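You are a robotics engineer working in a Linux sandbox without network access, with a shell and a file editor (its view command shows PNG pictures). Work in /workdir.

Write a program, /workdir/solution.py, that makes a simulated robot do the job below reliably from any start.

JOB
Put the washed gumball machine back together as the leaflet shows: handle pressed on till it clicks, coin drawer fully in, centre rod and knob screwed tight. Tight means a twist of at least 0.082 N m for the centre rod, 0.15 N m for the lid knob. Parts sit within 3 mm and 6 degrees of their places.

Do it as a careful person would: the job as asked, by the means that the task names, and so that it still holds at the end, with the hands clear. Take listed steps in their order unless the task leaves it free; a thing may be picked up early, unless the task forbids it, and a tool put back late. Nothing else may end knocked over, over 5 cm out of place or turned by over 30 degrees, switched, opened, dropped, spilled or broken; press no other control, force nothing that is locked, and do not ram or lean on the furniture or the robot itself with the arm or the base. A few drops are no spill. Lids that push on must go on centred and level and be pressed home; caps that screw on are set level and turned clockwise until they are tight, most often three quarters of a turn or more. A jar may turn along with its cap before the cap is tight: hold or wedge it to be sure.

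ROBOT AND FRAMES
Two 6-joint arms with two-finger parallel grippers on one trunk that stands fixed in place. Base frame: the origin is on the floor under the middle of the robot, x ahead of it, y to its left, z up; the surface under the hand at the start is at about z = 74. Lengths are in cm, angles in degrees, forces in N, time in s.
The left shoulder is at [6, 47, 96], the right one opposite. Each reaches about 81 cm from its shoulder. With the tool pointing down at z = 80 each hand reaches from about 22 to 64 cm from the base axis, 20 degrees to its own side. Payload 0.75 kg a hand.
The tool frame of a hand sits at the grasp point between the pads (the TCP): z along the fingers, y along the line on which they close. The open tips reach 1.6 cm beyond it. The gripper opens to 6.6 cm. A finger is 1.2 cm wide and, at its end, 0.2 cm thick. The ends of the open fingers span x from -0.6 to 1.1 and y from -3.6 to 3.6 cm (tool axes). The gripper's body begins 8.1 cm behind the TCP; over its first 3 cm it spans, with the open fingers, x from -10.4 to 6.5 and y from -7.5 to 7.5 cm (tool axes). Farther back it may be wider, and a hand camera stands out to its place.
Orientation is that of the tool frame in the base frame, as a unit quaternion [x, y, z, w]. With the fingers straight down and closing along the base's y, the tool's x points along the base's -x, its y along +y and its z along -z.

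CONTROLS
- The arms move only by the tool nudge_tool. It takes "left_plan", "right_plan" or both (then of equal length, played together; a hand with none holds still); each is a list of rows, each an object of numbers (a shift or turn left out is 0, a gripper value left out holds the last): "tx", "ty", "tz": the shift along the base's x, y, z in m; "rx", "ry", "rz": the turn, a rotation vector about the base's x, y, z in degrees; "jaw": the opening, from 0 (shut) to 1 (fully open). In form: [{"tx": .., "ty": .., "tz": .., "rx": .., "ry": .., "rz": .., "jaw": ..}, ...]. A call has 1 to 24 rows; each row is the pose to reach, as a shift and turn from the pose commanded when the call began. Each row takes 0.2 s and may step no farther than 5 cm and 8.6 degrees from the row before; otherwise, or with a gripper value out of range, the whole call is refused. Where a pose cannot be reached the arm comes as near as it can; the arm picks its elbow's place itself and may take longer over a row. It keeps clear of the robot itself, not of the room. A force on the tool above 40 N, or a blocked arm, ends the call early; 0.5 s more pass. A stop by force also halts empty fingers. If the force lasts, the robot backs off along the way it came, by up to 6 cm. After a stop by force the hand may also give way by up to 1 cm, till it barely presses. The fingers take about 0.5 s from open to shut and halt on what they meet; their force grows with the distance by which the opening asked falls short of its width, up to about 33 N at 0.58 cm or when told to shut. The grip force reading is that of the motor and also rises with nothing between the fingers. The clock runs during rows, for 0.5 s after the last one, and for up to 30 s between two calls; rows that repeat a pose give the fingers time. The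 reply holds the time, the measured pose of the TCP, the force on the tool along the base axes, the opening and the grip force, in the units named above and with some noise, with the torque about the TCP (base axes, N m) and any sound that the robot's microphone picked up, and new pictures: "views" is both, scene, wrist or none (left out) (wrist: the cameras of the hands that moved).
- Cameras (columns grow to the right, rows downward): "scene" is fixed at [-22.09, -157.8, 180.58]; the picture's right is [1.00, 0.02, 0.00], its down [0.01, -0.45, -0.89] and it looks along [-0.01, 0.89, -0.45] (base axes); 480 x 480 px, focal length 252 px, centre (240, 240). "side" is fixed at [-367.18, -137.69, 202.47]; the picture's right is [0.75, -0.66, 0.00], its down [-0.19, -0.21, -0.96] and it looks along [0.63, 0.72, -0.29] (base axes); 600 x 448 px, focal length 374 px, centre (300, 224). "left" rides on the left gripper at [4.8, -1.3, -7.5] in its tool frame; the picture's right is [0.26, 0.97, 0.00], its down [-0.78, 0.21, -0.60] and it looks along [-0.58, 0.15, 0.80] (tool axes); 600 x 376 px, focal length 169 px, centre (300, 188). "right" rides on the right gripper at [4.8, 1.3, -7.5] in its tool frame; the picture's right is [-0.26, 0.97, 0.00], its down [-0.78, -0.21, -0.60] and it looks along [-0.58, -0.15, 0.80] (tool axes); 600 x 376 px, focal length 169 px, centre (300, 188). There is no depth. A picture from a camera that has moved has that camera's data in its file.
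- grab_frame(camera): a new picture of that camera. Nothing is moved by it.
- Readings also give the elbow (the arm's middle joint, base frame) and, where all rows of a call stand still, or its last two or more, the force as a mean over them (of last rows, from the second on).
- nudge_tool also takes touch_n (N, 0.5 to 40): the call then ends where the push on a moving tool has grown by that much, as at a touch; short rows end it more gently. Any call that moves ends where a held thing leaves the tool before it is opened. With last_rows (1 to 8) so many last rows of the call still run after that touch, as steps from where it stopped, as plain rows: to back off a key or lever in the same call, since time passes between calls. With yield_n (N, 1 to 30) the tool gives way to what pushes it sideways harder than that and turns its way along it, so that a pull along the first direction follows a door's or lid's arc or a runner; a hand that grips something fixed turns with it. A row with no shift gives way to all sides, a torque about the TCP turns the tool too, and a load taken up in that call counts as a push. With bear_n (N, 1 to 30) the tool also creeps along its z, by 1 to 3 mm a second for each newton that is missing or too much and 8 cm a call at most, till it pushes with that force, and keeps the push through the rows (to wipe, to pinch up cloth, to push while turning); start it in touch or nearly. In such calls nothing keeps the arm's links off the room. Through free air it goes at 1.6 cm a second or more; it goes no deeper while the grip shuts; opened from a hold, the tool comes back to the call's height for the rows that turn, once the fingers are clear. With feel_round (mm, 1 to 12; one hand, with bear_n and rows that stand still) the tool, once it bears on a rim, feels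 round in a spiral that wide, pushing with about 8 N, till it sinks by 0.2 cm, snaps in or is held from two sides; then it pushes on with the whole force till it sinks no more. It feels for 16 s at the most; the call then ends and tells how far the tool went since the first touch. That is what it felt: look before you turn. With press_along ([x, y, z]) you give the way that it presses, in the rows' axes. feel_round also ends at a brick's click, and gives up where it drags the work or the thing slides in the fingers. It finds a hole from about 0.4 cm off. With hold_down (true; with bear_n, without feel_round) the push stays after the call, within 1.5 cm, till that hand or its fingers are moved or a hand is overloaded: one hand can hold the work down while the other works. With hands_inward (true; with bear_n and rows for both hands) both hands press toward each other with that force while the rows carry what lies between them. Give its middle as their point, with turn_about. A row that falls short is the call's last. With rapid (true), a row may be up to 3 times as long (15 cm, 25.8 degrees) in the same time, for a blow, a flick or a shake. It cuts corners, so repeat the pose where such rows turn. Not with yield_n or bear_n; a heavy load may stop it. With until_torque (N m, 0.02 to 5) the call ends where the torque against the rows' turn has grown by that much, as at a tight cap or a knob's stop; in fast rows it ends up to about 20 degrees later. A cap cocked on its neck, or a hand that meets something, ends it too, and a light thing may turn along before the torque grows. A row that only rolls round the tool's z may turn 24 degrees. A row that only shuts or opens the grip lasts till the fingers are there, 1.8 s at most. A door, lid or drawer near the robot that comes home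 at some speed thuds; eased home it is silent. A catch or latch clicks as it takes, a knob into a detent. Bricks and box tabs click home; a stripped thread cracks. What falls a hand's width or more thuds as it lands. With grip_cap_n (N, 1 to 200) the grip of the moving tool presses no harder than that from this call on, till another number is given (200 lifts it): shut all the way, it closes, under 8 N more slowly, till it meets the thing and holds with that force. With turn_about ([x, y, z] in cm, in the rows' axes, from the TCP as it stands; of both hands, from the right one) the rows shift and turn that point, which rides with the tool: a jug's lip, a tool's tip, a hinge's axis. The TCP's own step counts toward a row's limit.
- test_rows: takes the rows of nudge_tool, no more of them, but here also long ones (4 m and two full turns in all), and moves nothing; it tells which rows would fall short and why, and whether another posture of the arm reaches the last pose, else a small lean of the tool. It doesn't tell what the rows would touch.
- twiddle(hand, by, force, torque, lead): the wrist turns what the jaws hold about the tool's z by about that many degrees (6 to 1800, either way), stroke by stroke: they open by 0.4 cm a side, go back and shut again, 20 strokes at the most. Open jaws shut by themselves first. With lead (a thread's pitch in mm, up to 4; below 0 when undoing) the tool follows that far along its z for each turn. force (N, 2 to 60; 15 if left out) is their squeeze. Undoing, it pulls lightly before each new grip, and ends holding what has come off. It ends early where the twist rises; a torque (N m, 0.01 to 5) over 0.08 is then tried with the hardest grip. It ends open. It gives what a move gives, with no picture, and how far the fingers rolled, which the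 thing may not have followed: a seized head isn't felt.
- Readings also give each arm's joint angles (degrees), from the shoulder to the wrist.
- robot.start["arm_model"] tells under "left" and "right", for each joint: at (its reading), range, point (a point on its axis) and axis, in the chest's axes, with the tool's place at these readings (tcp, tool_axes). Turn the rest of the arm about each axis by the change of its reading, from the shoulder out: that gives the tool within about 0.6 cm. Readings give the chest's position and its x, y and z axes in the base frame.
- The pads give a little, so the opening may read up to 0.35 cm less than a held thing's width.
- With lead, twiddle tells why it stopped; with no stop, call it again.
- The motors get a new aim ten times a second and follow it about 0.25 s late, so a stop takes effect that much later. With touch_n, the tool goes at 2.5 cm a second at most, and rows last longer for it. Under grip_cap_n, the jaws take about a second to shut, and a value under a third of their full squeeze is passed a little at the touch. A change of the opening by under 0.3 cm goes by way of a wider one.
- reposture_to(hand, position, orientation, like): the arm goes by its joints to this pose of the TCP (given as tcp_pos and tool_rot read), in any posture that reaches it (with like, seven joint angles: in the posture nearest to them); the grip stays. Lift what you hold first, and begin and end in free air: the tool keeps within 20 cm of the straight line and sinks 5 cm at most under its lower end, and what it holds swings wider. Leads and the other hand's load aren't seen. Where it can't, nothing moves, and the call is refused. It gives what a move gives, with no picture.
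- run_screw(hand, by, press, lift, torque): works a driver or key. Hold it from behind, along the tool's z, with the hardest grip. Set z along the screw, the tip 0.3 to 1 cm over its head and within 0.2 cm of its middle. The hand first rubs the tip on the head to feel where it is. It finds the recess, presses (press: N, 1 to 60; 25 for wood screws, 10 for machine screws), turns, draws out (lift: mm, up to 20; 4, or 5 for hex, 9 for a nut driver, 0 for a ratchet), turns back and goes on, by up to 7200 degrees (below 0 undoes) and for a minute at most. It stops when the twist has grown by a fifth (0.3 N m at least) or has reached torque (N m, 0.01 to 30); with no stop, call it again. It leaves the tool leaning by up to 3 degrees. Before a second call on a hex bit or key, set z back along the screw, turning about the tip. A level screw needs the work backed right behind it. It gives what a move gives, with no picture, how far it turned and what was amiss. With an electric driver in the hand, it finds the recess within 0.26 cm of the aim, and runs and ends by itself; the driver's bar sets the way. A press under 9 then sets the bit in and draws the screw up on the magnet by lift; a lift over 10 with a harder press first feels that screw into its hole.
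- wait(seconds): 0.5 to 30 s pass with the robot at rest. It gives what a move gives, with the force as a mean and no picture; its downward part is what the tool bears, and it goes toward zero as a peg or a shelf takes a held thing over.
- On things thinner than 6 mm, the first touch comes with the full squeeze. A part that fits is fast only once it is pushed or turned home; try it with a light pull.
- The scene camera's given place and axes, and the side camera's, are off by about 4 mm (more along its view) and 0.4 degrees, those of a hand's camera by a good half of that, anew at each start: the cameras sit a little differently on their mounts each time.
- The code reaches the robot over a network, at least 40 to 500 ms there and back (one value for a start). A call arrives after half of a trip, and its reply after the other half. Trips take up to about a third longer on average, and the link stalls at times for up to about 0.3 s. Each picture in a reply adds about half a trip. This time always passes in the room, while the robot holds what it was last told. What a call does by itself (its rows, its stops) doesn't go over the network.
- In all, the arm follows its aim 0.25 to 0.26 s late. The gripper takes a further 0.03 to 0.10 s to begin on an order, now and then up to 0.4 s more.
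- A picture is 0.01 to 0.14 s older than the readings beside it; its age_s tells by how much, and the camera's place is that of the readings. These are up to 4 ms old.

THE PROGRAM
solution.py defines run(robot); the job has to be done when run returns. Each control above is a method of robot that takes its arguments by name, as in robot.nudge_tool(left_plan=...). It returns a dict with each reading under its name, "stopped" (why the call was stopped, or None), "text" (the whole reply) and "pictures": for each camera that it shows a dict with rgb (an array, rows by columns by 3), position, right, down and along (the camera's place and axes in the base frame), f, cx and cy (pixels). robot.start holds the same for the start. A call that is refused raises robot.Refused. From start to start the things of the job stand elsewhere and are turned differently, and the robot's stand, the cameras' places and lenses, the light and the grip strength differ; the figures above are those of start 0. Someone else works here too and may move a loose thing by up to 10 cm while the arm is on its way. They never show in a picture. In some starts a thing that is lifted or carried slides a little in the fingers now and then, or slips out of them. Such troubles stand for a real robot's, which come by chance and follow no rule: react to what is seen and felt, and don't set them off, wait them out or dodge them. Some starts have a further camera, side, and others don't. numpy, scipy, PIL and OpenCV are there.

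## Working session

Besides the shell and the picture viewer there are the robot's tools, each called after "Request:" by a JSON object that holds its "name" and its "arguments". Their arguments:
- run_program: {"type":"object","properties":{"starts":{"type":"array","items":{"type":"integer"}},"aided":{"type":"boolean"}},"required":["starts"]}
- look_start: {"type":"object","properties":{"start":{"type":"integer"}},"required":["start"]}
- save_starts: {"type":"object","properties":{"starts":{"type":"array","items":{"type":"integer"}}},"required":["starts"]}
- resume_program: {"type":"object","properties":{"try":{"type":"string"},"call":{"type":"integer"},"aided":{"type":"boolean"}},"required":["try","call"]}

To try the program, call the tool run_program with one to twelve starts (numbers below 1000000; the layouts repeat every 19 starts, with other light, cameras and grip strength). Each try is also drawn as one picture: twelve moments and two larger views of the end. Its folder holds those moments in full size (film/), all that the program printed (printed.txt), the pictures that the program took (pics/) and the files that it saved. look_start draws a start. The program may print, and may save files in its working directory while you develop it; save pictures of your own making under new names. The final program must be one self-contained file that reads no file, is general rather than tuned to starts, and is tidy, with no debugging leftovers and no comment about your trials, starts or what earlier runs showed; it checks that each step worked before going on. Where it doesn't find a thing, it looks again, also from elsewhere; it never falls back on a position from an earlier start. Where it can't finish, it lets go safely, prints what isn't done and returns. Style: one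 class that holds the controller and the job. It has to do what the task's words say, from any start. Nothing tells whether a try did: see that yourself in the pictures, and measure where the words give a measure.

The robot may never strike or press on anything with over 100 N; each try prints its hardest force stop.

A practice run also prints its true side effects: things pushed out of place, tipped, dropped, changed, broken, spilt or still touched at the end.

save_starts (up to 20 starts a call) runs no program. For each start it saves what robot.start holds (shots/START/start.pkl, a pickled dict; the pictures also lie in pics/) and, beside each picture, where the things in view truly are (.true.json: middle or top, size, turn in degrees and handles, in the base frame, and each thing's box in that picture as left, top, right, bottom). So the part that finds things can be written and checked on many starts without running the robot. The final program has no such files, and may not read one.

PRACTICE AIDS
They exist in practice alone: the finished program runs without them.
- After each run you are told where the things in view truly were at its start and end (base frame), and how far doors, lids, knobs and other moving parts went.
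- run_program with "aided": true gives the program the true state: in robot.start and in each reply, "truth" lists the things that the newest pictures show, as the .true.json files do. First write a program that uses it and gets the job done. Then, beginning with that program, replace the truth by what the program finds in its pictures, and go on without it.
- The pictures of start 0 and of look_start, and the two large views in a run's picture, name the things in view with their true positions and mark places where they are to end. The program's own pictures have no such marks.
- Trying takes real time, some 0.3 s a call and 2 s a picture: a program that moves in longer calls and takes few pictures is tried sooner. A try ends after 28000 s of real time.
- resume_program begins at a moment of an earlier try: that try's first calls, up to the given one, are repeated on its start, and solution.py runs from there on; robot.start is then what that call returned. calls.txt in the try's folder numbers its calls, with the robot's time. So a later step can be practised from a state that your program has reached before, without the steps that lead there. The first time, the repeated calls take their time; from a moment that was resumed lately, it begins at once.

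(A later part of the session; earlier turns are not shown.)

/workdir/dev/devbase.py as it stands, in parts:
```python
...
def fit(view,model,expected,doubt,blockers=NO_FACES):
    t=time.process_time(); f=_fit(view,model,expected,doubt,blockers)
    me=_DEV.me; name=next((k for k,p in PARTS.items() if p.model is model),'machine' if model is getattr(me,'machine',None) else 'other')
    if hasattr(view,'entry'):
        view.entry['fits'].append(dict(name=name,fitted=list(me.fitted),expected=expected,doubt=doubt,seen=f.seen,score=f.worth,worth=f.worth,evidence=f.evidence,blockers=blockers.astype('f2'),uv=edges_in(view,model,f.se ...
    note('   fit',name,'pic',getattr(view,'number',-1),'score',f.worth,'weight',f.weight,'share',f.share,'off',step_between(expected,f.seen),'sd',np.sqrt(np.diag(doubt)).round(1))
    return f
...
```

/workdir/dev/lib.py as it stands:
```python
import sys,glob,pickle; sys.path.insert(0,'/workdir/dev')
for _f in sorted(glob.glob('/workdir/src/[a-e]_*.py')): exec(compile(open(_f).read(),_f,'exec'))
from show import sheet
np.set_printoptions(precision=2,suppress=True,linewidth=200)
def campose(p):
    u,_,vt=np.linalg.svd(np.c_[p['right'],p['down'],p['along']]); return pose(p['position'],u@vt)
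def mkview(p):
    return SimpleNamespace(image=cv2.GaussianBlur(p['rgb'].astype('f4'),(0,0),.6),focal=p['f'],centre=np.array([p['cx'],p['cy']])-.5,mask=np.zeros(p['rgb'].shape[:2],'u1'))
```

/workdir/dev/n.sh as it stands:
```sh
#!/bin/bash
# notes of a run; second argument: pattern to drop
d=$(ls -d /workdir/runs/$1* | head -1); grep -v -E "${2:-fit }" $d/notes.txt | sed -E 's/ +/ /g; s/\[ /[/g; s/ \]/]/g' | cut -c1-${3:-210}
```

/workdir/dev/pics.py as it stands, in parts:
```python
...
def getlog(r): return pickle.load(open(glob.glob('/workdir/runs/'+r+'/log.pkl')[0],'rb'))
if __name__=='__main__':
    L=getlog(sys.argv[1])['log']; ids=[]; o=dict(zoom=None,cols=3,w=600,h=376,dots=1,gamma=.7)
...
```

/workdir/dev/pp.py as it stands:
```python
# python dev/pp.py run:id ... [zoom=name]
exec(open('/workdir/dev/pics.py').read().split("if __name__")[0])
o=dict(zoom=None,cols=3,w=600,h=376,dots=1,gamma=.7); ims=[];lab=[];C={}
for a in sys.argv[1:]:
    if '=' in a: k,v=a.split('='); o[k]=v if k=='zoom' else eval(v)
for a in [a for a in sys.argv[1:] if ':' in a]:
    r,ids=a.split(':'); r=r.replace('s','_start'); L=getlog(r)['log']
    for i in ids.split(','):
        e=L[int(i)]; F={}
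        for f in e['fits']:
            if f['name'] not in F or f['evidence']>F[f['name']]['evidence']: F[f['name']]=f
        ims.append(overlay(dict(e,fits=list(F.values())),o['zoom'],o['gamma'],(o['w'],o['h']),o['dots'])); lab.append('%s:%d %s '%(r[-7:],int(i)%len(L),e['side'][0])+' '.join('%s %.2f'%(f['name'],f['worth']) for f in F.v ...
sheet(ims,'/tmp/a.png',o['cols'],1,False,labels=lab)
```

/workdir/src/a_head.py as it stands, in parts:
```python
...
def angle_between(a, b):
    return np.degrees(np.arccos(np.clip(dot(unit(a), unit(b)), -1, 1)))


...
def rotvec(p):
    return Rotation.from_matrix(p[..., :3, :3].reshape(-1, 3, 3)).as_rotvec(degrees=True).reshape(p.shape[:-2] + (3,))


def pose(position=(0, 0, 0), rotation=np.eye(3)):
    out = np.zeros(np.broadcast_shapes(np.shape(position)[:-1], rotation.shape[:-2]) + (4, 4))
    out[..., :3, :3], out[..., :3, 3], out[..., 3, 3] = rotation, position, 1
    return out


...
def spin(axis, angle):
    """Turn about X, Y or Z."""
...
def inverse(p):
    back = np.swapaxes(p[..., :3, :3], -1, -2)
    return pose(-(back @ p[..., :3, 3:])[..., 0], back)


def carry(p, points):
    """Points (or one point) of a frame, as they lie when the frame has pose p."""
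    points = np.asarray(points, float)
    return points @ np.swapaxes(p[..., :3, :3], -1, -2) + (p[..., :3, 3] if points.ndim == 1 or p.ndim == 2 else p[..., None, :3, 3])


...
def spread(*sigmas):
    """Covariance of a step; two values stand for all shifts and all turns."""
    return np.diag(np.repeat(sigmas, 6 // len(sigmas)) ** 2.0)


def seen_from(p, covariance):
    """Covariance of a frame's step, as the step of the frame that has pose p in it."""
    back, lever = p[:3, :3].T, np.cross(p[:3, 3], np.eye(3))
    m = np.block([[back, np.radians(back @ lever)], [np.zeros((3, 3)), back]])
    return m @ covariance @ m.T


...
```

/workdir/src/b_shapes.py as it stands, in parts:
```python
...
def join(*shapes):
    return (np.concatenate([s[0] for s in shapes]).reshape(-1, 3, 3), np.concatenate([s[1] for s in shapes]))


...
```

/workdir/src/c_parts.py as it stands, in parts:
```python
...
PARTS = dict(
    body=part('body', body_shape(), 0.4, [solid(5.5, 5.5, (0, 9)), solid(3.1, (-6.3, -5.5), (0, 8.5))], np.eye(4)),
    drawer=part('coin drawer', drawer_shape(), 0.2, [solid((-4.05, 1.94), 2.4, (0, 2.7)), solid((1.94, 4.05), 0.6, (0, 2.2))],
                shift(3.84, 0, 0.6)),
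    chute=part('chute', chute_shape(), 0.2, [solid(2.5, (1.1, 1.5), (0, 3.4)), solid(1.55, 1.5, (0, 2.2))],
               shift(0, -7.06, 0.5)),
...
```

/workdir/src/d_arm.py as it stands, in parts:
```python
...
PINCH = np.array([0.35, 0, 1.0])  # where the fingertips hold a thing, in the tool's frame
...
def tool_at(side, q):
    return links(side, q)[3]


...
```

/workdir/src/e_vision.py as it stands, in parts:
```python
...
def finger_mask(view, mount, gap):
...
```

```bash
cd /workdir; for s in 9 6; do echo == $s; dev/n.sh 024_start$s 'fit |offset' 170 | awk '/CHECKPOINT baffle/{f=1} f' | grep -v "TRUE rod" | sed -E 's/body \[[^]]*\] -?[0-9.]+ 0$//' | tail -n 42; done
```

```text
== 9
[245 c128 p36] CHECKPOINT baffle call 128
[273 c145 p41] rod right 0.29 gap 1.10 hold [0.13 -0.21 0.06 -1.01 -0.37 0.31]
[280 c150 p43] at 0.75 rel [-0.17 0. 0.73] [-0.2 0.3 -0.] F [-10. -3. -6.] hold [0. 0. 0. -0. -0. 0.]
[282 c152 p44] at 0.45 rel [0.01 -0.07 0.55] [-0.2 -0.1 -0.1] F [-7. -3. -7.] hold [0. 0. 0. -0. -0. 0.]
[299 c160 p45] stroke 293.01 M 0.046 sd 0.019 q6 159.55 lag 0.51 gap 1.10 F [4. 3. 4.] yaw 104.00 [82.1, 96.1] body 38.00 0 rod 104.00 z 92.68
[306 c164 p46] axis in tool [0.2 -0.17 0.66] in body [-0.03 0.01 8.02]
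[328 c176 p47] stroke 592.13 M 0.020 sd 0.013 q6 159.70 lag 0.30 gap 1.11 F [-2. -5. 1.] yaw 164.00 [82.0, 96.0] body 38.00 0 rod 164.00 z 92.48
[334 c180 p48] axis in tool [0.13 -0.13 0.74] in body [-0.04 0. 7.93]
[358 c192 p49] stroke 891.63 M 0.049 sd 0.024 q6 159.68 lag 0.31 gap 1.12 F [6. 6. 6.] yaw -136.00 [81.9, 95.9] body 38.00 0 rod -136.00 z 92.47
[365 c196 p50] axis in tool [0.05 -0.09 0.74] in body [0.01 -0.03 7.81]
[384 c206 p51] stroke 1191.15 M 0.040 sd 0.024 q6 159.75 lag 0.25 gap 1.12 F [2. 1. 3.] yaw -76.00 [81.8, 95.8] body 38.00 0 rod -76.00 z 92.38
[390 c210 p52] axis in tool [0.09 -0.05 0.76] in body [0.01 -0.02 7.8]
[410 c219 p53] stroke 1491.08 M 0.010 sd 0.021 q6 159.69 lag 0.33 gap 1.11 F [2. 2. 3.] yaw -16.00 [81.7, 95.7] body 38.00 0 rod -16.00 z 92.37
[417 c223 p54] axis in tool [0.02 -0.24 0.69] in body [0. -0.02 7.68]
[438 c235 p55] stroke 1790.96 M 0.015 sd 0.024 q6 159.88 lag 0.15 gap 1.11 F [-4. -5. -1.] yaw 44.00 [81.7, 95.6] body 37.00 0 rod 44.00 z 92.36
[445 c239 p56] axis in tool [0.07 0.05 0.93] in body [0.05 -0.03 7.65]
[455 c243 p56] <nudge_tool> stopped in row 10 (right hand): the torque grew by the amount asked; the commanded pose is now the measured one
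[463 c249 p57] stroke 2025.58 M 0.003 sd 0.023 q6 94.49 lag 0.14 gap 1.12 F [-1. -1. 0.] yaw 171.00 [81.6, 95.6] body 37.00 0 rod 171.00 z 92.39
[469 c253 p58] axis in tool [0.11 -0.12 0.83] in body [0.03 -0.02 7.6]
[481 c262 p58] step M 0.111 sd 0.025 q6 -143.58 lag 0.48 gap 1.13 F [-2. -2. 8.] z 92.30
[487 c268 p59] step M 0.151 sd 0.009 q6 -141.73 lag 0.63 gap 1.14 F [11. 15. 16.] yaw 170.00 [81.6, 95.6] body 37.00 0 rod 170.00 z 92.27
[493 c273 p59] step M 0.153 sd 0.026 q6 -139.75 lag 0.65 gap 1.16 F [-3. -3. 8.] z 92.27
[499 c278 p59] step M 0.195 sd 0.010 q6 -137.70 lag 0.59 gap 1.18 F [6. 10. 12.] z 92.25
[505 c283 p59] step M 0.169 sd 0.024 q6 -135.77 lag 0.67 gap 1.17 F [3. 5. 11.] z 92.24
[511 c287 p60] CHECKPOINT rod call 287
[549 c306 p65] ring left 2.72 gap 1.04 hold [-0.04 0.16 -0.25 0.17 1.13 0.93]
[557 c309 p66] at 3 rel [0. -0.16 2.71] [-0. 0.3 -0.4] F [-1. -9. -3.] hold [-0. 0. -0. 0. 0. 0.]
[557 c309 p66] TRUE ring in body [0.18 -0.16 12.2] yaw -78.00 tilt 2 
[560 c311 p67] at 0.70 rel [0.01 -0.06 0.52] [0.2 0.3 -0.1] F [-0. 8. -2.] hold [-0. 0. -0. 0. 0. 0.]
[560 c311 p67] TRUE ring in body [0.16 -0.02 10.] yaw -78.00 tilt 2 
[563 c313 p68] at -0.30 rel [-0.07 -0.14 0.18] [-0.8 -0.4 -0.4] F [0. 1. -2.] hold [-0. 0.1 0.3 0.4 -0.6 -0.]
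[563 c313 p68] TRUE ring in body [-0.04 -0.12 9.6] yaw -77.00 tilt 2 
[568 c316 p69] TRUE ring in body [0.02 -0.04 9.4] yaw -77.00 tilt 0 
[568 c316 p69] truth ring [37.4, -4.6, 83.4] yaw -40.00 tilt 0 [82.6, 84.2]
[568 c316 p69] CHECKPOINT ring call 316
[589 c328 p74] globe left 3.36 gap 0.42 hold [-0.16 -0.24 0.01 -1.22 0.76 -0.3]
[598 c331 p75] at 3 rel [0.03 0.02 3.1] [-0.5 1. 0.3] F [1. -12. -0.] hold [0. -0. 0.3 -0.5 1.1 0.]
[598 c331 p75] TRUE globe in body [0.18 -0.16 17.4] yaw 20.00 tilt 3 
[602 c333 p76] at 1 rel [0.09 0.23 0.75] [0.6 -0.1 -0.5] F [-0. 11. -6.] hold [0. -0. 0.3 -0.5 1.1 0.]
[602 c333 p76] TRUE globe in body [0.16 -0.02 15.1] yaw 19.00 tilt 3 
[607 c335 p77] EXC sight:1363 < review:1486 < push:1620 < job:1679 < dev_run:1587 RuntimeError('the globe is not in the hand as it was')
[607 c335 p77] real 629.45 cpu 38.94
== 6
[626 c333 p75] TRUE globe in body [0.01 -0. 14.9] yaw -162.00 tilt 9 
[626 c333 p75] truth globe [43.7, -7.7, 88.9] yaw 109.00 tilt 9 [82.6, 95.1]
[626 c333 p75] CHECKPOINT globe call 333
[657 c351 p80] lid left 2.62 gap 2.50 hold [-0.09 -0.01 -0.19 -0.14 0.54 0.03]
[659 c353 p81] at 2.60 rel [-0.02 -0.04 3.09] [0.1 -0.5 0.] F [6. 2. 0.] hold [-0. 0. -0. -0. 0. -0.]
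[659 c353 p81] TRUE lid in body [-0.09 -0.1 22.9] yaw -120.00 tilt 0 
[662 c355 p82] at 1.90 rel [0.16 -0.11 1.94] [-0.1 -0.2 -0.3] F [2. -1. -2.] hold [0. 0. -0. -0. 0. -0.]
[662 c355 p82] TRUE lid in body [0.01 -0. 21.7] yaw -120.00 tilt 0 
[664 c357 p83] at 1.20 rel [-0.22 0.05 1.33] [-0.2 0.1 -0.9] F [4. 1. -3.] hold [0. 0. -0. -0. 0. -0.]
[664 c357 p83] TRUE lid in body [-0.09 0.1 21.1] yaw -120.00 tilt 0 
[667 c359 p84] at 0.50 rel [-0.02 -0.03 1.14] [-0.5 -0.1 -0.3] F [-2. -1. 0.] hold [0. 0. -0. -0. -0.6 -0.]
[667 c359 p84] TRUE lid in body [0.11 0.1 20.9] yaw -119.00 tilt 1 
[670 c361 p85] at 0 rel [-0.01 -0.04 1.08] [-0.9 0. -0.1] F [-2. -2. 3.] hold [0.1 0. 0. -0.1 -2.3 -0.]
[670 c361 p85] TRUE lid in body [0.21 0.1 20.9] yaw -119.00 tilt 1 
[674 c363 p86] at -0.50 rel [-0.16 -0.1 1.12] [-1.1 0.5 -1.9] F [10. 1. 7.] hold [0.2 0. 0. -0.1 -4.9 -0.]
[674 c363 p86] TRUE lid in body [0.31 0.09 20.9] yaw -119.00 tilt 2 body [43.3, -7.8, 78.6] -89.00 1
[679 c366 p87] TRUE lid in body [-0.09 0. 20.8] yaw -121.00 tilt 2 
[679 c366 p87] truth lid [43.7, -7.7, 94.8] yaw 150.00 tilt 2 [93.5, 96.1]
[679 c366 p87] CHECKPOINT lid call 366
[717 c382 p92] knob right 2.21 gap 2.54 hold [-0.02 -0.02 0. 0.04 0.04 0.13]
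[719 c384 p93] at 1 rel [0.06 0.04 1.1] [0.3 0.2 0.2] F [-5. 3. -1.] hold [0. 0. -0. -0. -0. -0.]
[719 c384 p93] TRUE knob in body [-0.09 0.1 23.9] yaw 59.00 tilt 1 
[722 c386 p94] at 0.70 rel [0.02 0.03 0.86] [0.2 -0.1 0.] F [-11. 11. 5.] hold [0. 0. -0. -0. -0. -0.]
[722 c386 p94] TRUE knob in body [-0.09 0.1 23.6] yaw 59.00 tilt 1 
[725 c388 p95] at 0.40 rel [0.14 -0.01 0.13] [0.7 0.1 -0.2] F [7. -7. -8.] hold [0. 0. -0. 0.8 -0.5 0.]
[725 c388 p95] TRUE knob in body [0.01 0.1 23.] yaw 59.00 tilt 1 
[728 c390 p96] at 0.10 rel [0.09 0.01 0.25] [-0. -0. -0.3] F [9. -8. -7.] hold [0. 0. -0. 0.8 -0.5 0.]
[728 c390 p96] TRUE knob in body [0.01 0.1 23.1] yaw 59.00 tilt 2 
[748 c398 p97] stroke 324.47 M 0.021 sd 0.010 q6 159.76 lag 0.34 gap 2.49 F [-15. -16. -6.] yaw 5.00 [96.0, 97.9] body -89.00 0 rod None z 97.89
[756 c402 p98] axis in tool [0.01 -0.1 1.09] in body [0.16 -0.06 21.91]
[778 c414 p99] stroke 623.82 M 0.045 sd 0.023 q6 159.54 lag 0.55 gap 2.47 F [-7. -5. 2.] yaw 67.00 [95.9, 97.9] body -89.00 0 rod None z 98.24
[786 c418 p100] axis in tool [0.14 -0.14 1.28] in body [0.17 -0.43 21.98]
[808 c429 p101] stroke 923.49 M 0.029 sd 0.027 q6 159.52 lag 0.57 gap 2.50 F [3. 5. 6.] yaw 131.00 [95.9, 97.8] body -89.00 0 rod None z 98.32
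[816 c433 p102] axis in tool [0.16 -0.02 0.95] in body [0.11 -0.69 22.26]
[838 c445 p103] stroke 1223.39 M 0.089 sd 0.015 q6 159.83 lag 0.27 gap 2.46 F [-12. -13. -1.] yaw -169.00 [95.9, 97.8] body -89.00 0 rod None z 98.77
[846 c449 p104] axis in tool [0.21 0.03 1.19] in body [0. -0.91 22.39]
[867 c458 p105] stroke 1523.32 M 0.036 sd 0.022 q6 159.92 lag 0.18 gap 2.46 F [13. 14. 12.] yaw -107.00 [95.9, 97.9] body -89.00 0 rod -20.00 z 98.76
[867 c459 p105] <nudge_tool> heard: thud
[869 c460 p105] <nudge_tool> heard: thud, thud
[874 c462 p106] axis in tool [0.08 0.01 0.77] in body [-0. -1.26 22.78]
[879 c464 p106] EXC command:826 < send:843 < send:1565 < follow:865 < press:1647 < screwtest:1656 < job:1683 < dev_run:1587 RuntimeError('the lid knob slipped out of the 
[879 c464 p106] real 942.18 cpu 60.74
```

```bash
cd /workdir; dev/n.sh 024_start3 'fit |offset' 210 | tail -n 32
```

```text
[139 c55 p15] <nudge_tool> stopped in row 3 (right hand): the force on the tool passed its limit at 40 N ; the commanded pose is now the measured one
[140 c57 p16] <nudge_tool> stopped in row 4 (right hand): the force on the tool passed its limit at 40 N ; the commanded pose is now the measured one
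[142 c59 p17] <nudge_tool> stopped in row 3 (right hand): the force on the tool passed its limit at 40 N ; the commanded pose is now the measured one
[145 c61 p18] <nudge_tool> stopped in row 4 (right hand): the force on the tool passed its limit at 40 N ; the commanded pose is now the measured one
[147 c63 p19] <nudge_tool> stopped in row 4 (right hand): the force on the tool passed its limit at 40 N ; the commanded pose is now the measured one
[149 c65 p20] <nudge_tool> stopped in row 3 (right hand): the force on the tool passed its limit at 40 N ; the commanded pose is now the measured one
[157 c69 p21] truth body [57.1, -3.4, 78.5] yaw 114.00 tilt 0 [74.0, 83.0]
[200 c90 p26] wheel left 5.50 gap 2.63 hold [-0.01 0.02 -0.1 0.3 -0.07 0.2]
[224 c104 p29] at -0.20 rel [0.06 -0.04 0.13] [-0.2 0.3 0.5] F [-7. -2. -1.] hold [0. -0. 0. -0. -0. -0.]
[224 c104 p29] TRUE wheel in body [0.07 0.01 7.3] yaw -121.00 tilt 0 body [57.1, -3.4, 78.5] 114.00 0
[229 c107 p30] TRUE wheel in body [0.07 0.01 7.2] yaw -121.00 tilt 0 body [57.1, -3.4, 78.5] 114.00 0
[229 c107 p30] CHECKPOINT wheel call 107
[275 c126 p35] baffle right 2.37 gap 2.13 hold [0. 0.13 0. 0.06 0.24 1.33]
[287 c133 p37] at -0.20 rel [0.09 -0.07 0.08] [-0.6 -0.3 -0.] F [-0. -3. -2.] hold [-0. -0. 0. 0. -0. 0.]
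[287 c133 p37] TRUE baffle in body [0.16 -0.03 9.] yaw -180.00 tilt 1 body [57.1, -3.4, 78.5] 114.00 0
[291 c136 p38] TRUE baffle in body [0.16 -0.03 8.9] yaw -180.00 tilt 0 body [57.1, -3.4, 78.5] 114.00 0
[291 c136 p38] CHECKPOINT baffle call 136
[329 c154 p43] TROUBLE the centre rod is not where it was [3.07, 4.57]
[336 c158 p44] truth rod [34.8, 7.5, 74.6] yaw 6.00 tilt 90 [73.7, 75.5]
[336 c158 p44] EXC sight:1366 < move:1413 < fetch:1458 < got:1626 < job:1675 < dev_run:1587 RuntimeError('the centre rod is not where it was')
[336 c158 p44] real 275.37 cpu 19.28
```

```bash
cd /workdir; export OMP_NUM_THREADS=1; dev/n.sh 024_start3 'offset' 200 | awk '/p1[2-9]\]|p2[01]\]|p39\]|p4[0-3]\]/' | cut -c1-170 | grep -v nudge; python dev/pp.py 024s3:13,14,15,19,39,40,41,42,43 w=450 h=282
```

```text
[99 c37 p12] fit plate pic 11 score 0.47 weight 112.17 share 0.70 off [-0. -0. 0. 0. -0. -0.] sd [0. 0. 0. 0. 0. 0.]
[99 c37 p12] fit plate pic 11 score 0.64 weight 113.89 share 0.69 off [0. 0.07 -0.11 3.26 -0. 0.03] sd [0. 0.1 0.1 1.2 0.1 0.1]
[99 c37 p12] fit plate pic 11 score 0.66 weight 113.95 share 0.69 off [0.02 0.07 -0.12 3.34 -0.13 0.11] sd [0. 0.3 0.3 2.5 0.4 0.4]
[99 c37 p12] fit plate pic 11 score 0.55 weight 108.66 share 0.68 off [-0.03 0.1 -0.09 4.85 0.13 -0.14] sd [0. 0.1 0.1 3.5 0.3 0.3]
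[99 c37 p12] fit plate pic 11 score 0.67 weight 114.41 share 0.69 off [0. -0.06 0.08 -2.48 -0.03 0.11] sd [0. 0.1 0.1 3.5 0.3 0.3]
[99 c37 p12] fit plate pic 11 score 0.52 weight 107.69 share 0.67 off [-0.03 0.26 -0.29 11.37 0.11 -0.24] sd [0. 0.1 0.1 3.5 0.3 0.3]
[99 c37 p12] fit plate pic 11 score 0.64 weight 114.64 share 0.69 off [0.01 -0.19 0.31 -9.35 -0.02 0.13] sd [0. 0.1 0.1 3.5 0.3 0.3]
[99 c37 p12] fit plate pic 11 score 0.38 weight 83.41 share 0.57 off [0.01 -0.04 -0.2 3.28 -0.03 0.08] sd [0. 0.1 0.1 3.5 0.3 0.3]
[99 c37 p12] fit plate pic 11 score 0.42 weight 114.86 share 0.68 off [0.03 -0.31 0.16 -5.42 -0.03 0.21] sd [0. 0.1 0.1 3.5 0.3 0.3]
[99 c37 p12] fit plate pic 11 score 0.39 weight 91.66 share 0.54 off [-0.02 0.05 0.01 -3.88 -0.03 -0.14] sd [0. 0.1 0.1 3.5 0.3 0.3]
[99 c37 p12] fit plate pic 11 score 0.40 weight 107.74 share 0.63 off [-0. 0.02 0.1 -0.23 0.11 0.06] sd [0. 0.1 0.1 3.5 0.3 0.3]
[110 c42 p13] fit plate pic 12 score 0.77 weight 117.52 share 0.98 off [0.07 -0.05 -0.04 -0.03 -0.16 0.34] sd [0.6 0.6 0.1 0.3 0.3 5.7]
[125 c46 p14] fit body pic 13 score 0.71 weight 284.84 share 0.49 off [-0.02 0.04 0.12 0.04 -0.14 0.07] sd [0.1 0.1 0.1 0.3 0.3 0.3]
[127 c48 p15] fit body pic 14 score 0.72 weight 275.37 share 0.46 off [-0. 0.05 0.02 -0.05 -0.16 0.03] sd [0.1 0.1 0.1 0.3 0.3 0.3]
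[140 c56 p16] fit body pic 15 score 0.71 weight 199.73 share 0.31 off [0.12 0.44 0.02 0.57 -0.09 3.75] sd [0.4 0.6 0.3 1.5 2.5 5.6]
[142 c58 p17] fit body pic 16 score 0.72 weight 198.50 share 0.30 off [0.03 -0.05 0.01 -0.36 -0.25 -0.16] sd [0.4 0.6 0.3 1.5 2.6 5.6]
[145 c60 p18] fit body pic 17 score 0.72 weight 201.42 share 0.31 off [0.02 0.01 0. 0.12 -0.13 -0.17] sd [0.4 0.6 0.3 1.5 2.5 5.6]
[147 c62 p19] fit body pic 18 score 0.71 weight 202.51 share 0.31 off [0.06 0.01 0.03 0.15 -0.46 -0.2] sd [0.4 0.6 0.3 1.5 2.6 5.6]
[149 c64 p20] fit body pic 19 score 0.70 weight 202.48 share 0.31 off [-0. 0.04 -0.01 0.39 0.01 -0.15] sd [0.4 0.6 0.3 1.5 2.6 5.6]
[157 c69 p21] fit body pic 20 score 0.77 weight 237.30 share 0.44 off [-0.14 -0.05 -0.01 -0.06 0.12 0.36] sd [0.9 0.9 0.1 0.3 0.3 8.5]
[157 c69 p21] truth body [57.1, -3.4, 78.5] yaw 114.00 tilt 0 [74.0, 83.0]
[302 c139 p39] fit rod pic 38 score 0.61 weight 56.43 share 0.88 off [0.39 -0.38 -0.06 -0.02 0.1 1.15] sd [0.7 0.7 0.1 0.3 0.3 5.7]
[304 c141 p40] fit rod pic 39 score 0.66 weight 71.30 share 0.88 off [-0.06 0.07 -0. 0.04 0.18 1.35] sd [0.1 0.1 0.1 0.3 0.3 2.3]
[314 c147 p41] fit rod pic 40 score 0.39 weight 55.79 share 0.61 off [-0.11 -0.49 -0.01 -2.22 0.8 -0.52] sd [0.1 0.3 0.1 1.5 0.8 0.8]
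[314 c147 p41] fit rod pic 40 score 0.40 weight 56.23 share 0.61 off [-0.08 -0.46 0.13 -1.81 0.47 -0.11] sd [0.1 0.5 0.3 2.5 0.4 0.4]
[314 c147 p41] fit rod pic 40 score 0.34 weight 53.96 share 0.60 off [-0.07 -1.44 0.14 -7.33 0.48 0.01] sd [0.1 0.6 0.1 3.5 0.3 0.3]
[314 c147 p41] fit rod pic 40 score 0.40 weight 57.79 share 0.61 off [-0.11 0.46 0.04 3.02 0.66 -0.03] sd [0.1 0.6 0.1 3.5 0.3 0.3]
[314 c147 p41] fit rod pic 40 score 0.34 weight 31.64 share 0.40 off [-0.02 0.25 -0.01 0.85 0.05 -0.02] sd [0.1 0.6 0.1 3.5 0.3 0.3]
[314 c147 p41] fit rod pic 40 score 0.23 weight 82.51 share 0.71 off [0.02 0.18 0.03 1.2 -0.02 0.05] sd [0.1 0.6 0.1 3.5 0.3 0.3]
[314 c147 p41] fit rod pic 40 score 0.46 weight 17.60 share 0.24 off [0.03 -0.03 -0.03 -0.2 -0.09 -0.01] sd [0.1 0.6 0.1 3.5 0.3 0.3]
[314 c147 p41] fit rod pic 40 score 0.19 weight 99.47 share 0.75 off [-0.03 -0.12 0.04 -0.87 0.17 -0.01] sd [0.1 0.6 0.1 3.5 0.3 0.3]
[314 c147 p41] fit rod pic 40 score 0.45 weight 13.01 share 0.25 off [0. -0.04 -0.03 -0.34 -0.08 0.02] sd [0.1 0.6 0.1 3.5 0.3 0.3]
[314 c147 p41] fit rod pic 40 score 0.17 weight 113.19 share 0.76 off [-0.04 -0.23 0.07 -1.8 0.12 -0.02] sd [0.1 0.6 0.1 3.5 0.3 0.3]
[320 c149 p42] fit rod pic 41 score 0.43 weight 55.79 share 0.61 off [0. -0. -0. 0. 0. -0.] sd [0. 0. 0. 0. 0. 0.]
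[320 c149 p42] fit rod pic 41 score 0.50 weight 55.84 share 0.61 off [0. 0.04 -0.05 0.51 0. 0.] sd [0. 0.2 0.1 1.2 0.1 0.1]
[329 c154 p43] fit rod pic 42 score 0.06 weight 49.66 share 0.86 off [-0.59 0.21 0. -0.03 0.06 -8.32] sd [0.6 0.6 0.1 0.3 0.2 5.7]
[329 c154 p43] TROUBLE the centre rod is not where it was [3.07, 4.57]
```

View /tmp/a.png

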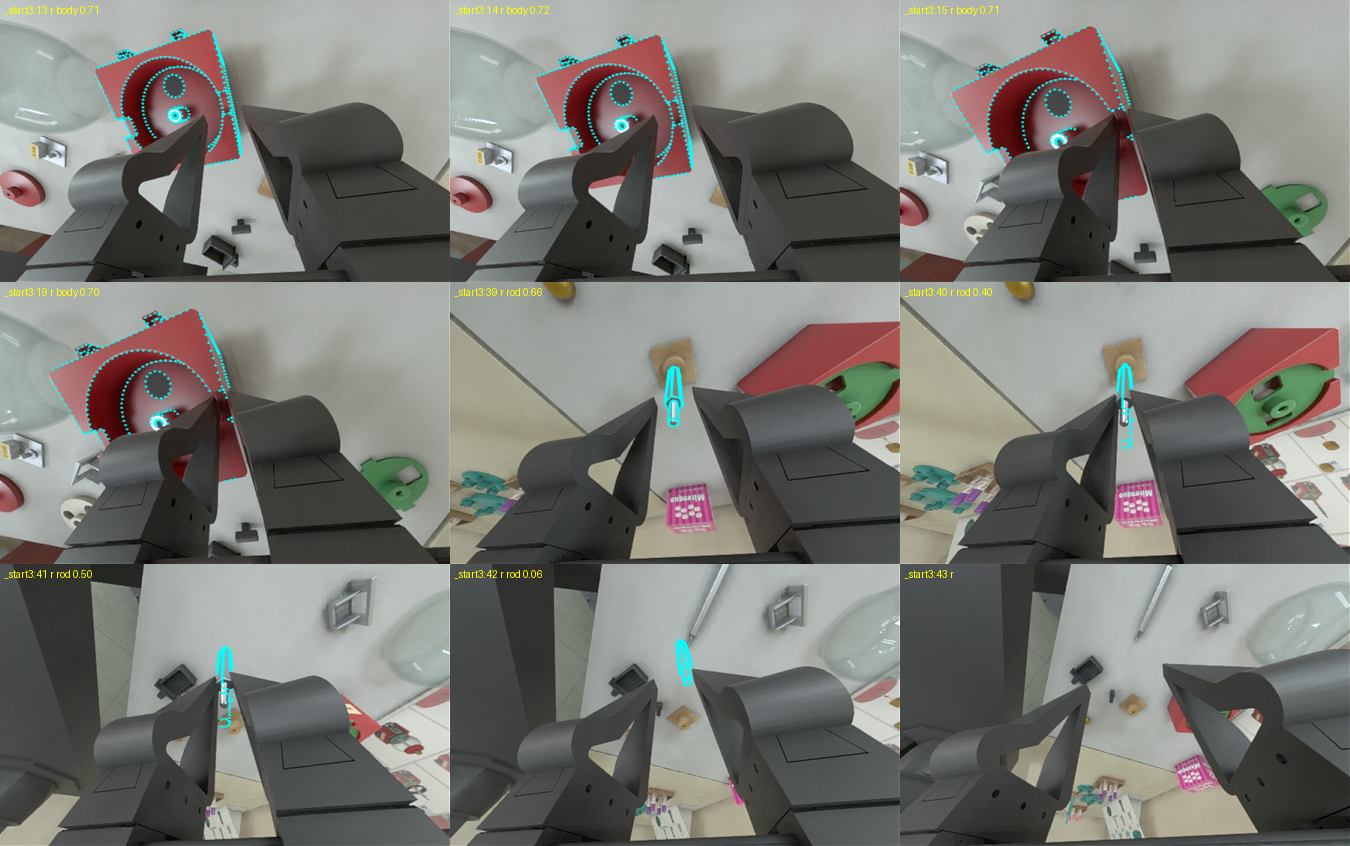

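```bash
cd /workdir; export OMP_NUM_THREADS=1; dev/n.sh 024_start6 'fit |offset' 170 | awk '/CHECKPOINT rod/{f=1} /CHECKPOINT globe/{f=0} f' | sed -E 's/body \[[^]]*\] -?[0-9.]+ 0$//' | tail -n 12;  python dev/pp.py 024s9:71,73,75,76 024s6:71,73 cols=2 w=680 h=426 dots=0
```

```text
[576 c304 p65] CHECKPOINT ring call 304
[604 c321 p70] globe left 3.79 gap 0.40 hold [0.01 0.08 -0.1 0.13 -0.05 -0.09]
[612 c324 p71] at 3 rel [0.01 -0.23 3.04] [-1.3 0.6 -0.2] F [16. 9. 1.] hold [0.2 0.1 -0. 1. -1.2 0.]
[612 c324 p71] TRUE globe in body [0.3 -0.31 18.1] yaw -161.00 tilt 6 
[616 c326 p72] at 1 rel [0.04 0.1 1.19] [0.2 0.1 0.1] F [12. 7. -1.] hold [0.2 0.1 -0. 1. -1.2 0.]
[616 c326 p72] TRUE globe in body [0.31 -0.11 16.2] yaw -161.00 tilt 6 
[619 c328 p73] at 0 rel [-0.17 0.08 0.08] [0. 0.2 0.3] F [-9. -5. -6.] hold [0.2 0.1 -0. 1. -1.2 0.]
[619 c328 p73] TRUE globe in body [0.11 -0.1 15.1] yaw -161.00 tilt 6 
[622 c330 p74] at -0.50 rel [-0.05 0.13 -0.] [0.2 -0. -0.3] F [-12. -5. -4.] hold [0.2 0.1 -0. 1. -1.2 0.]
[622 c330 p74] TRUE globe in body [0.31 -0.11 15.] yaw -161.00 tilt 6 
[626 c333 p75] TRUE globe in body [0.01 -0. 14.9] yaw -162.00 tilt 9 
[626 c333 p75] truth globe [43.7, -7.7, 88.9] yaw 109.00 tilt 9 [82.6, 95.1]
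```

View /tmp/a.png

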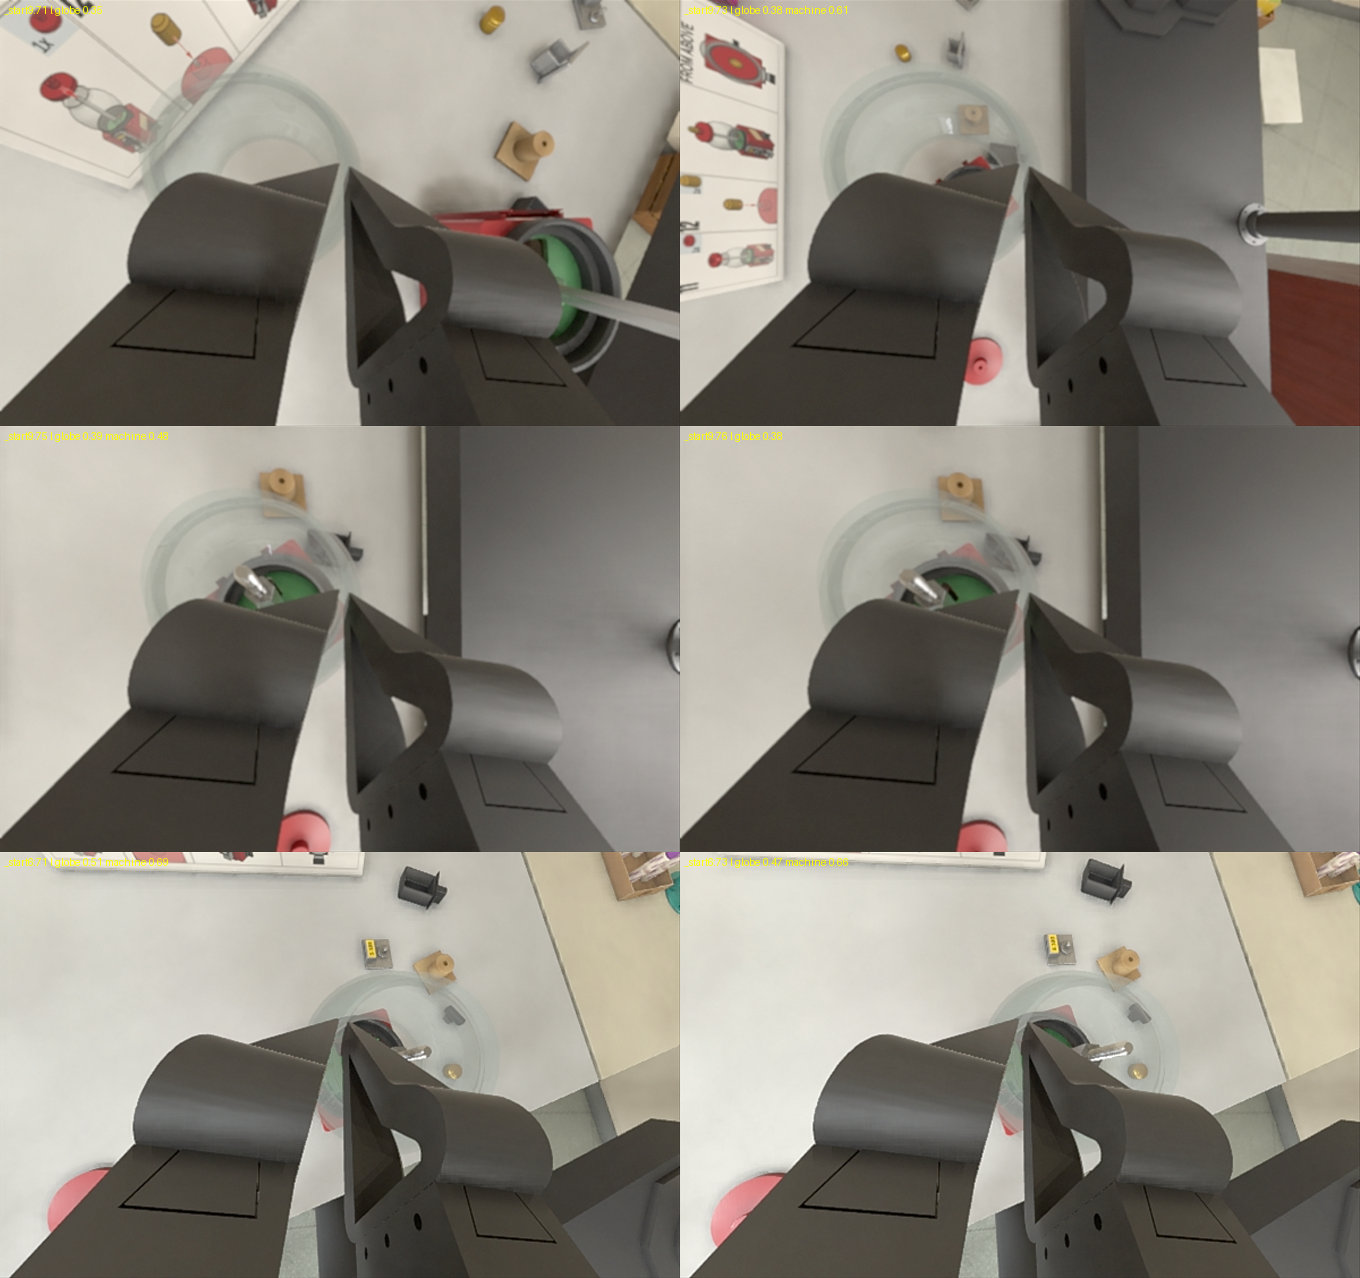

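```bash
cd /workdir; export OMP_NUM_THREADS=1; cat > dev/t_globe.py <<'E'
exec(open('/workdir/dev/pics.py').read().split("if __name__")[0]); exec(open('/workdir/src/f_holds.py').read())
def view_of(e):
    v=SimpleNamespace(image=cv2.GaussianBlur(cv2.imdecode(e['rgb'],1).astype('f4'),(0,0),.6),focal=e['f'],centre=e['centre'],mask=None); v.mask=finger_mask(v,e['mount'],e['gap']); return v
if __name__=='__main__':
  for r in sys.argv[1:]:
    L=getlog(r.replace('s','_start'))['log']; h0=None
    for i,e in enumerate(L):
        if e['held']!='globe': continue
        if h0 is None: h0=e['hold']
        v=view_of(e); T=e['camera']@inverse(e['mount']); out=[]
        for a in range(-9,10,2):
            h=pose(PINCH)@spin(X,a)@pose(-PINCH)@h0
            f=fit(v,PARTS['globe'].model,inverse(e['mount'])@h,seen_from(pose(-PINCH)@h,spread(.08,.04,.08,.7,1.5,.5)))
            out.append((f.evidence,f.worth,a,f))
        b=max(out,key=lambda o:o[0]); P=e['camera']@b[3].seen; t=e['truth'].get('globe')
        print(r,i,' '.join('%d'%(100*o[1]) for o in out),'| best',b[2],'tilt %.1f'%angle_between(P[:3,2],Z),rotvec(e['mount']@b[3].seen@inverse(h0)).round(1),'true',t and t['tilt'],'centre miss',t and (carry(P,(0,0,5))-t['centre']).round(2))
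E
python dev/t_globe.py 024s4 024s6 024s9
```

```text
024s4 68 20 31 32 44 51 53 48 30 27 24 | best 1 tilt 0.8 [ 0.7  0.3 -0.4] true 1 centre miss [-0.03 -0.12  0.42]
024s4 69 31 35 35 41 43 45 41 31 28 25 | best 1 tilt 0.3 [ 0.6  0.8 -0.4] true 1 centre miss [-0.13 -0.19  0.3 ]
024s4 70 29 32 29 43 44 45 40 30 26 24 | best 1 tilt 0.4 [ 0.6  0.7 -0.4] true 1 centre miss [-0.07 -0.16  0.36]
024s4 71 30 36 35 44 49 49 43 29 31 26 | best -1 tilt 0.6 [-0.2  0.7 -0.3] true 1 centre miss [ 0.08 -0.2   0.41]
024s4 72 31 34 38 41 49 51 48 31 30 26 | best 1 tilt 0.4 [ 0.8  0.6 -0.4] true 1 centre miss [ 0.1  -0.22  0.35]
024s4 73 29 32 37 41 46 49 45 33 37 27 | best 1 tilt 0.5 [ 0.8  0.6 -0.3] true 1 centre miss [ 0.09 -0.23  0.19]
024s4 74 28 30 37 38 47 50 48 33 34 30 | best 1 tilt 0.9 [ 1.2  0.8 -0.2] true 0 centre miss [ 0.16 -0.32  0.26]
024s6 67 65 65 58 38 41 38 41 38 34 28 | best -9 tilt 6.8 [-8.7  1.7 -0.1] true 6 centre miss [-0.13  0.07 -0.06]
024s6 68 62 63 60 48 42 43 44 38 34 35 | best -7 tilt 6.0 [-7.6  1.1 -0.5] true 6 centre miss [ 0.    0.06 -0.02]
024s6 69 63 64 62 45 42 43 42 38 37 37 | best -7 tilt 6.1 [-7.6  1.2 -0.5] true 6 centre miss [ 0.12 -0.   -0.05]
024s6 70 63 64 58 44 47 42 44 43 36 35 | best -7 tilt 6.4 [-7.8  1.5 -0.5] true 6 centre miss [ 0.    0.05 -0.06]
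024s6 71 66 64 62 43 50 45 43 39 35 37 | best -9 tilt 6.7 [-8.5  1.6  0.1] true 6 centre miss [-0.02  0.08 -0.03]
024s6 72 65 64 60 50 44 43 43 40 33 34 | best -9 tilt 6.7 [-8.5  1.5 -0. ] true 6 centre miss [-0.    0.05 -0.04]
024s6 73 65 67 62 49 45 41 41 39 34 35 | best -7 tilt 6.8 [-7.8  1.4 -0.5] true 6 centre miss [ 0.04  0.08 -0.01]
024s9 71 24 26 29 31 33 29 30 44 48 47 | best 7 tilt 6.1 [6.9 2.2 0.4] true 5 centre miss [-0.13  0.2   0.06]
024s9 72 24 30 31 27 31 30 34 44 49 42 | best 7 tilt 4.4 [6.9 2.2 0.3] true 3 centre miss [-0.3  -0.09 -0.  ]
024s9 73 26 29 29 28 29 30 32 44 46 29 | best 7 tilt 4.7 [6.7 2.3 0.4] true 3 centre miss [-0.25 -0.09  0.01]
024s9 74 28 33 36 32 38 38 32 47 47 31 | best 7 tilt 3.7 [ 6.2  2.9 -0.1] true 3 centre miss [-0.16 -0.01 -0.02]
024s9 75 31 34 34 34 35 37 42 48 48 30 | best 5 tilt 3.5 [5.7 2.7 0.5] true 3 centre miss [-0.21 -0.05 -0.03]
024s9 76 31 33 33 34 33 34 36 46 50 49 | best 7 tilt 4.6 [7.4 1.8 0.2] true 4 centre miss [-0.21 -0.02 -0.08]
```

```bash
cd /workdir; export OMP_NUM_THREADS=1; cat > /tmp/c.py <<'E'
exec(open('/workdir/dev/pics.py').read().split("if __name__")[0])
D=getlog('024_start3')
for w in D['wr']:
    if 48<=w['call']<=66:
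        T=tool_at(w['side'],w['read']); print(w['call'],w['ok'],'q',w['read'].round(1),'T',T[:3,3].round(1),T[:3,2].round(2),'F',np.round(w['F']),'n',len(w['rows']))
        if w['call'] in(55,57): print((w['rows']-w['read']).round(1)); print(tool_at(w['side'],w['rows'].astype(float))[:,:3,3].round(1))
E
python /tmp/c.py
```

```text
49 True q [  37.3   60.3   37.5   -3.5   60.5 -157. ] T [59.2 -7.8 83. ] [ 0.33  0.18 -0.93] F [-0. -1.  1.] n 7
50 True q [  37.3   60.5   38.6   -3.6   58.8 -157.1] T [59.3 -7.8 82.4] [ 0.33  0.19 -0.93] F [18. 13.  0.] n 5
51 True q [  37.3   60.3   38.6   -3.3   59.6 -157.1] T [59.1 -7.8 82.4] [ 0.32  0.18 -0.93] F [-6. -4. -2.] n 4
52 True q [  37.3   60.3   38.6   -3.3   59.6 -157.3] T [59.1 -7.8 82.4] [ 0.32  0.18 -0.93] F [-9. -8. -2.] n 4
53 True q [  37.3   60.3   38.8   -3.5   59.1 -157.3] T [59.2 -7.8 82.4] [ 0.33  0.18 -0.93] F [ 1.  0. -2.] n 4
54 True q [  37.4   60.3   38.8   -3.6   59.  -156.7] T [59.2 -7.7 82.5] [ 0.33  0.18 -0.93] F [-4. -3. -0.] n 3
55 False q [  37.4   59.4   40.6   -3.9   57.8 -156.2] T [59.  -7.8 82.5] [ 0.33  0.18 -0.92] F [-27. -21.  -1.] n 12
[[  0.3  -2.9  -0.4   0.2   0.1  -0.3]
 [  0.8  -4.    1.9   0.1  -1.   -0.1]
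 [  1.4  -5.6   5.2  -0.   -2.6   0. ]
 [  2.1  -7.2   8.3  -0.1  -4.1   0.2]
 [  2.7  -8.6  11.2  -0.2  -5.5   0.3]
 [  3.4  -9.9  13.7  -0.3  -6.8   0.5]
 [  4.1 -11.1  16.2  -0.4  -8.    0.7]
 [  4.5 -11.9  17.7  -0.5  -8.7   0.8]
 [  4.7 -12.2  18.5  -0.5  -9.1   0.9]
 [  4.7 -12.2  18.5  -0.5  -9.1   0.9]
 [  4.7 -12.2  18.5  -0.5  -9.1   0.9]
 [  4.6 -10.9  18.2  -0.5  -8.7   0.7]]
[[59.4 -7.  86. ]
 [58.8 -6.8 86. ]
 [58.  -6.6 85.9]
 [57.1 -6.3 85.8]
 [56.2 -6.1 85.8]
 [55.4 -5.8 85.7]
 [54.5 -5.6 85.6]
 [54.  -5.4 85.6]
 [53.7 -5.4 85.6]
 [53.7 -5.4 85.6]
 [53.7 -5.4 85.6]
 [53.6 -5.6 84.2]]
57 False q [  37.6   58.8   41.9   -4.4   57.3 -155.1] T [58.9 -8.  82.4] [ 0.34  0.18 -0.92] F [-29. -22.   0.] n 16
[[  0.3  -3.1   0.1   0.3  -0.6  -0.6]
 [  0.9  -4.1   2.1   0.1  -1.6   0. ]
 [  1.8  -5.6   5.2  -0.4  -3.    0.9]
 [  2.6  -7.1   8.1  -0.8  -4.4   1.8]
 [  3.4  -8.5  11.1  -1.2  -5.8   2.7]
 [  4.2  -9.9  14.   -1.6  -7.2   3.5]
 [  5.  -11.3  16.8  -2.   -8.5   4.4]
 [  5.8 -12.7  19.6  -2.3  -9.8   5.2]
 [  6.6 -13.9  21.9  -2.6 -11.    5.7]
 [  7.5 -14.9  24.   -2.7 -12.    6. ]
 [  8.3 -15.9  26.   -2.9 -12.9   6.3]
 [  8.9 -16.6  27.3  -3.1 -13.5   6.5]
 [  9.2 -16.9  27.9  -3.1 -13.8   6.6]
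 [  9.2 -16.9  27.9  -3.1 -13.8   6.6]
 [  9.2 -16.9  27.9  -3.1 -13.8   6.6]
 [  9.  -15.6  27.6  -3.1 -13.4   6.4]]
[[59.2 -7.1 86. ]
 [58.6 -6.8 85.9]
 [57.7 -6.4 85.9]
 [56.7 -6.1 85.8]
 [55.8 -5.8 85.7]
 [54.8 -5.5 85.6]
 [53.8 -5.3 85.6]
 [52.8 -5.1 85.5]
 [51.8 -4.8 85.4]
 [50.9 -4.6 85.3]
 [49.9 -4.3 85.3]
 [49.2 -4.1 85.2]
 [48.9 -4.  85.2]
 [48.9 -4.  85.2]
 [48.9 -4.  85.2]
 [48.9 -4.3 84. ]]
59 False q [  37.7   58.3   42.8   -4.8   57.1 -154.4] T [58.7 -8.1 82.5] [ 0.34  0.17 -0.93] F [-26. -20.   1.] n 21
61 False q [  38.1   57.4   44.5   -5.5   56.4 -153.9] T [58.3 -8.  82.4] [ 0.34  0.17 -0.93] F [-31. -22.   1.] n 26
63 False q [  38.2   56.9   45.6   -5.9   55.6 -153.3] T [58.2 -8.  82.5] [ 0.35  0.16 -0.92] F [-26. -20.  -0.] n 31
65 False q [  38.3   56.1   47.1   -6.3   54.7 -152.4] T [58.1 -8.1 82.5] [ 0.35  0.16 -0.92] F [-26. -19.  -0.] n 47
66 True q [  38.2   56.3   46.4   -6.    55.5 -152.7] T [58.1 -8.2 82.6] [ 0.35  0.16 -0.92] F [-26. -19. -10.] n 4
```

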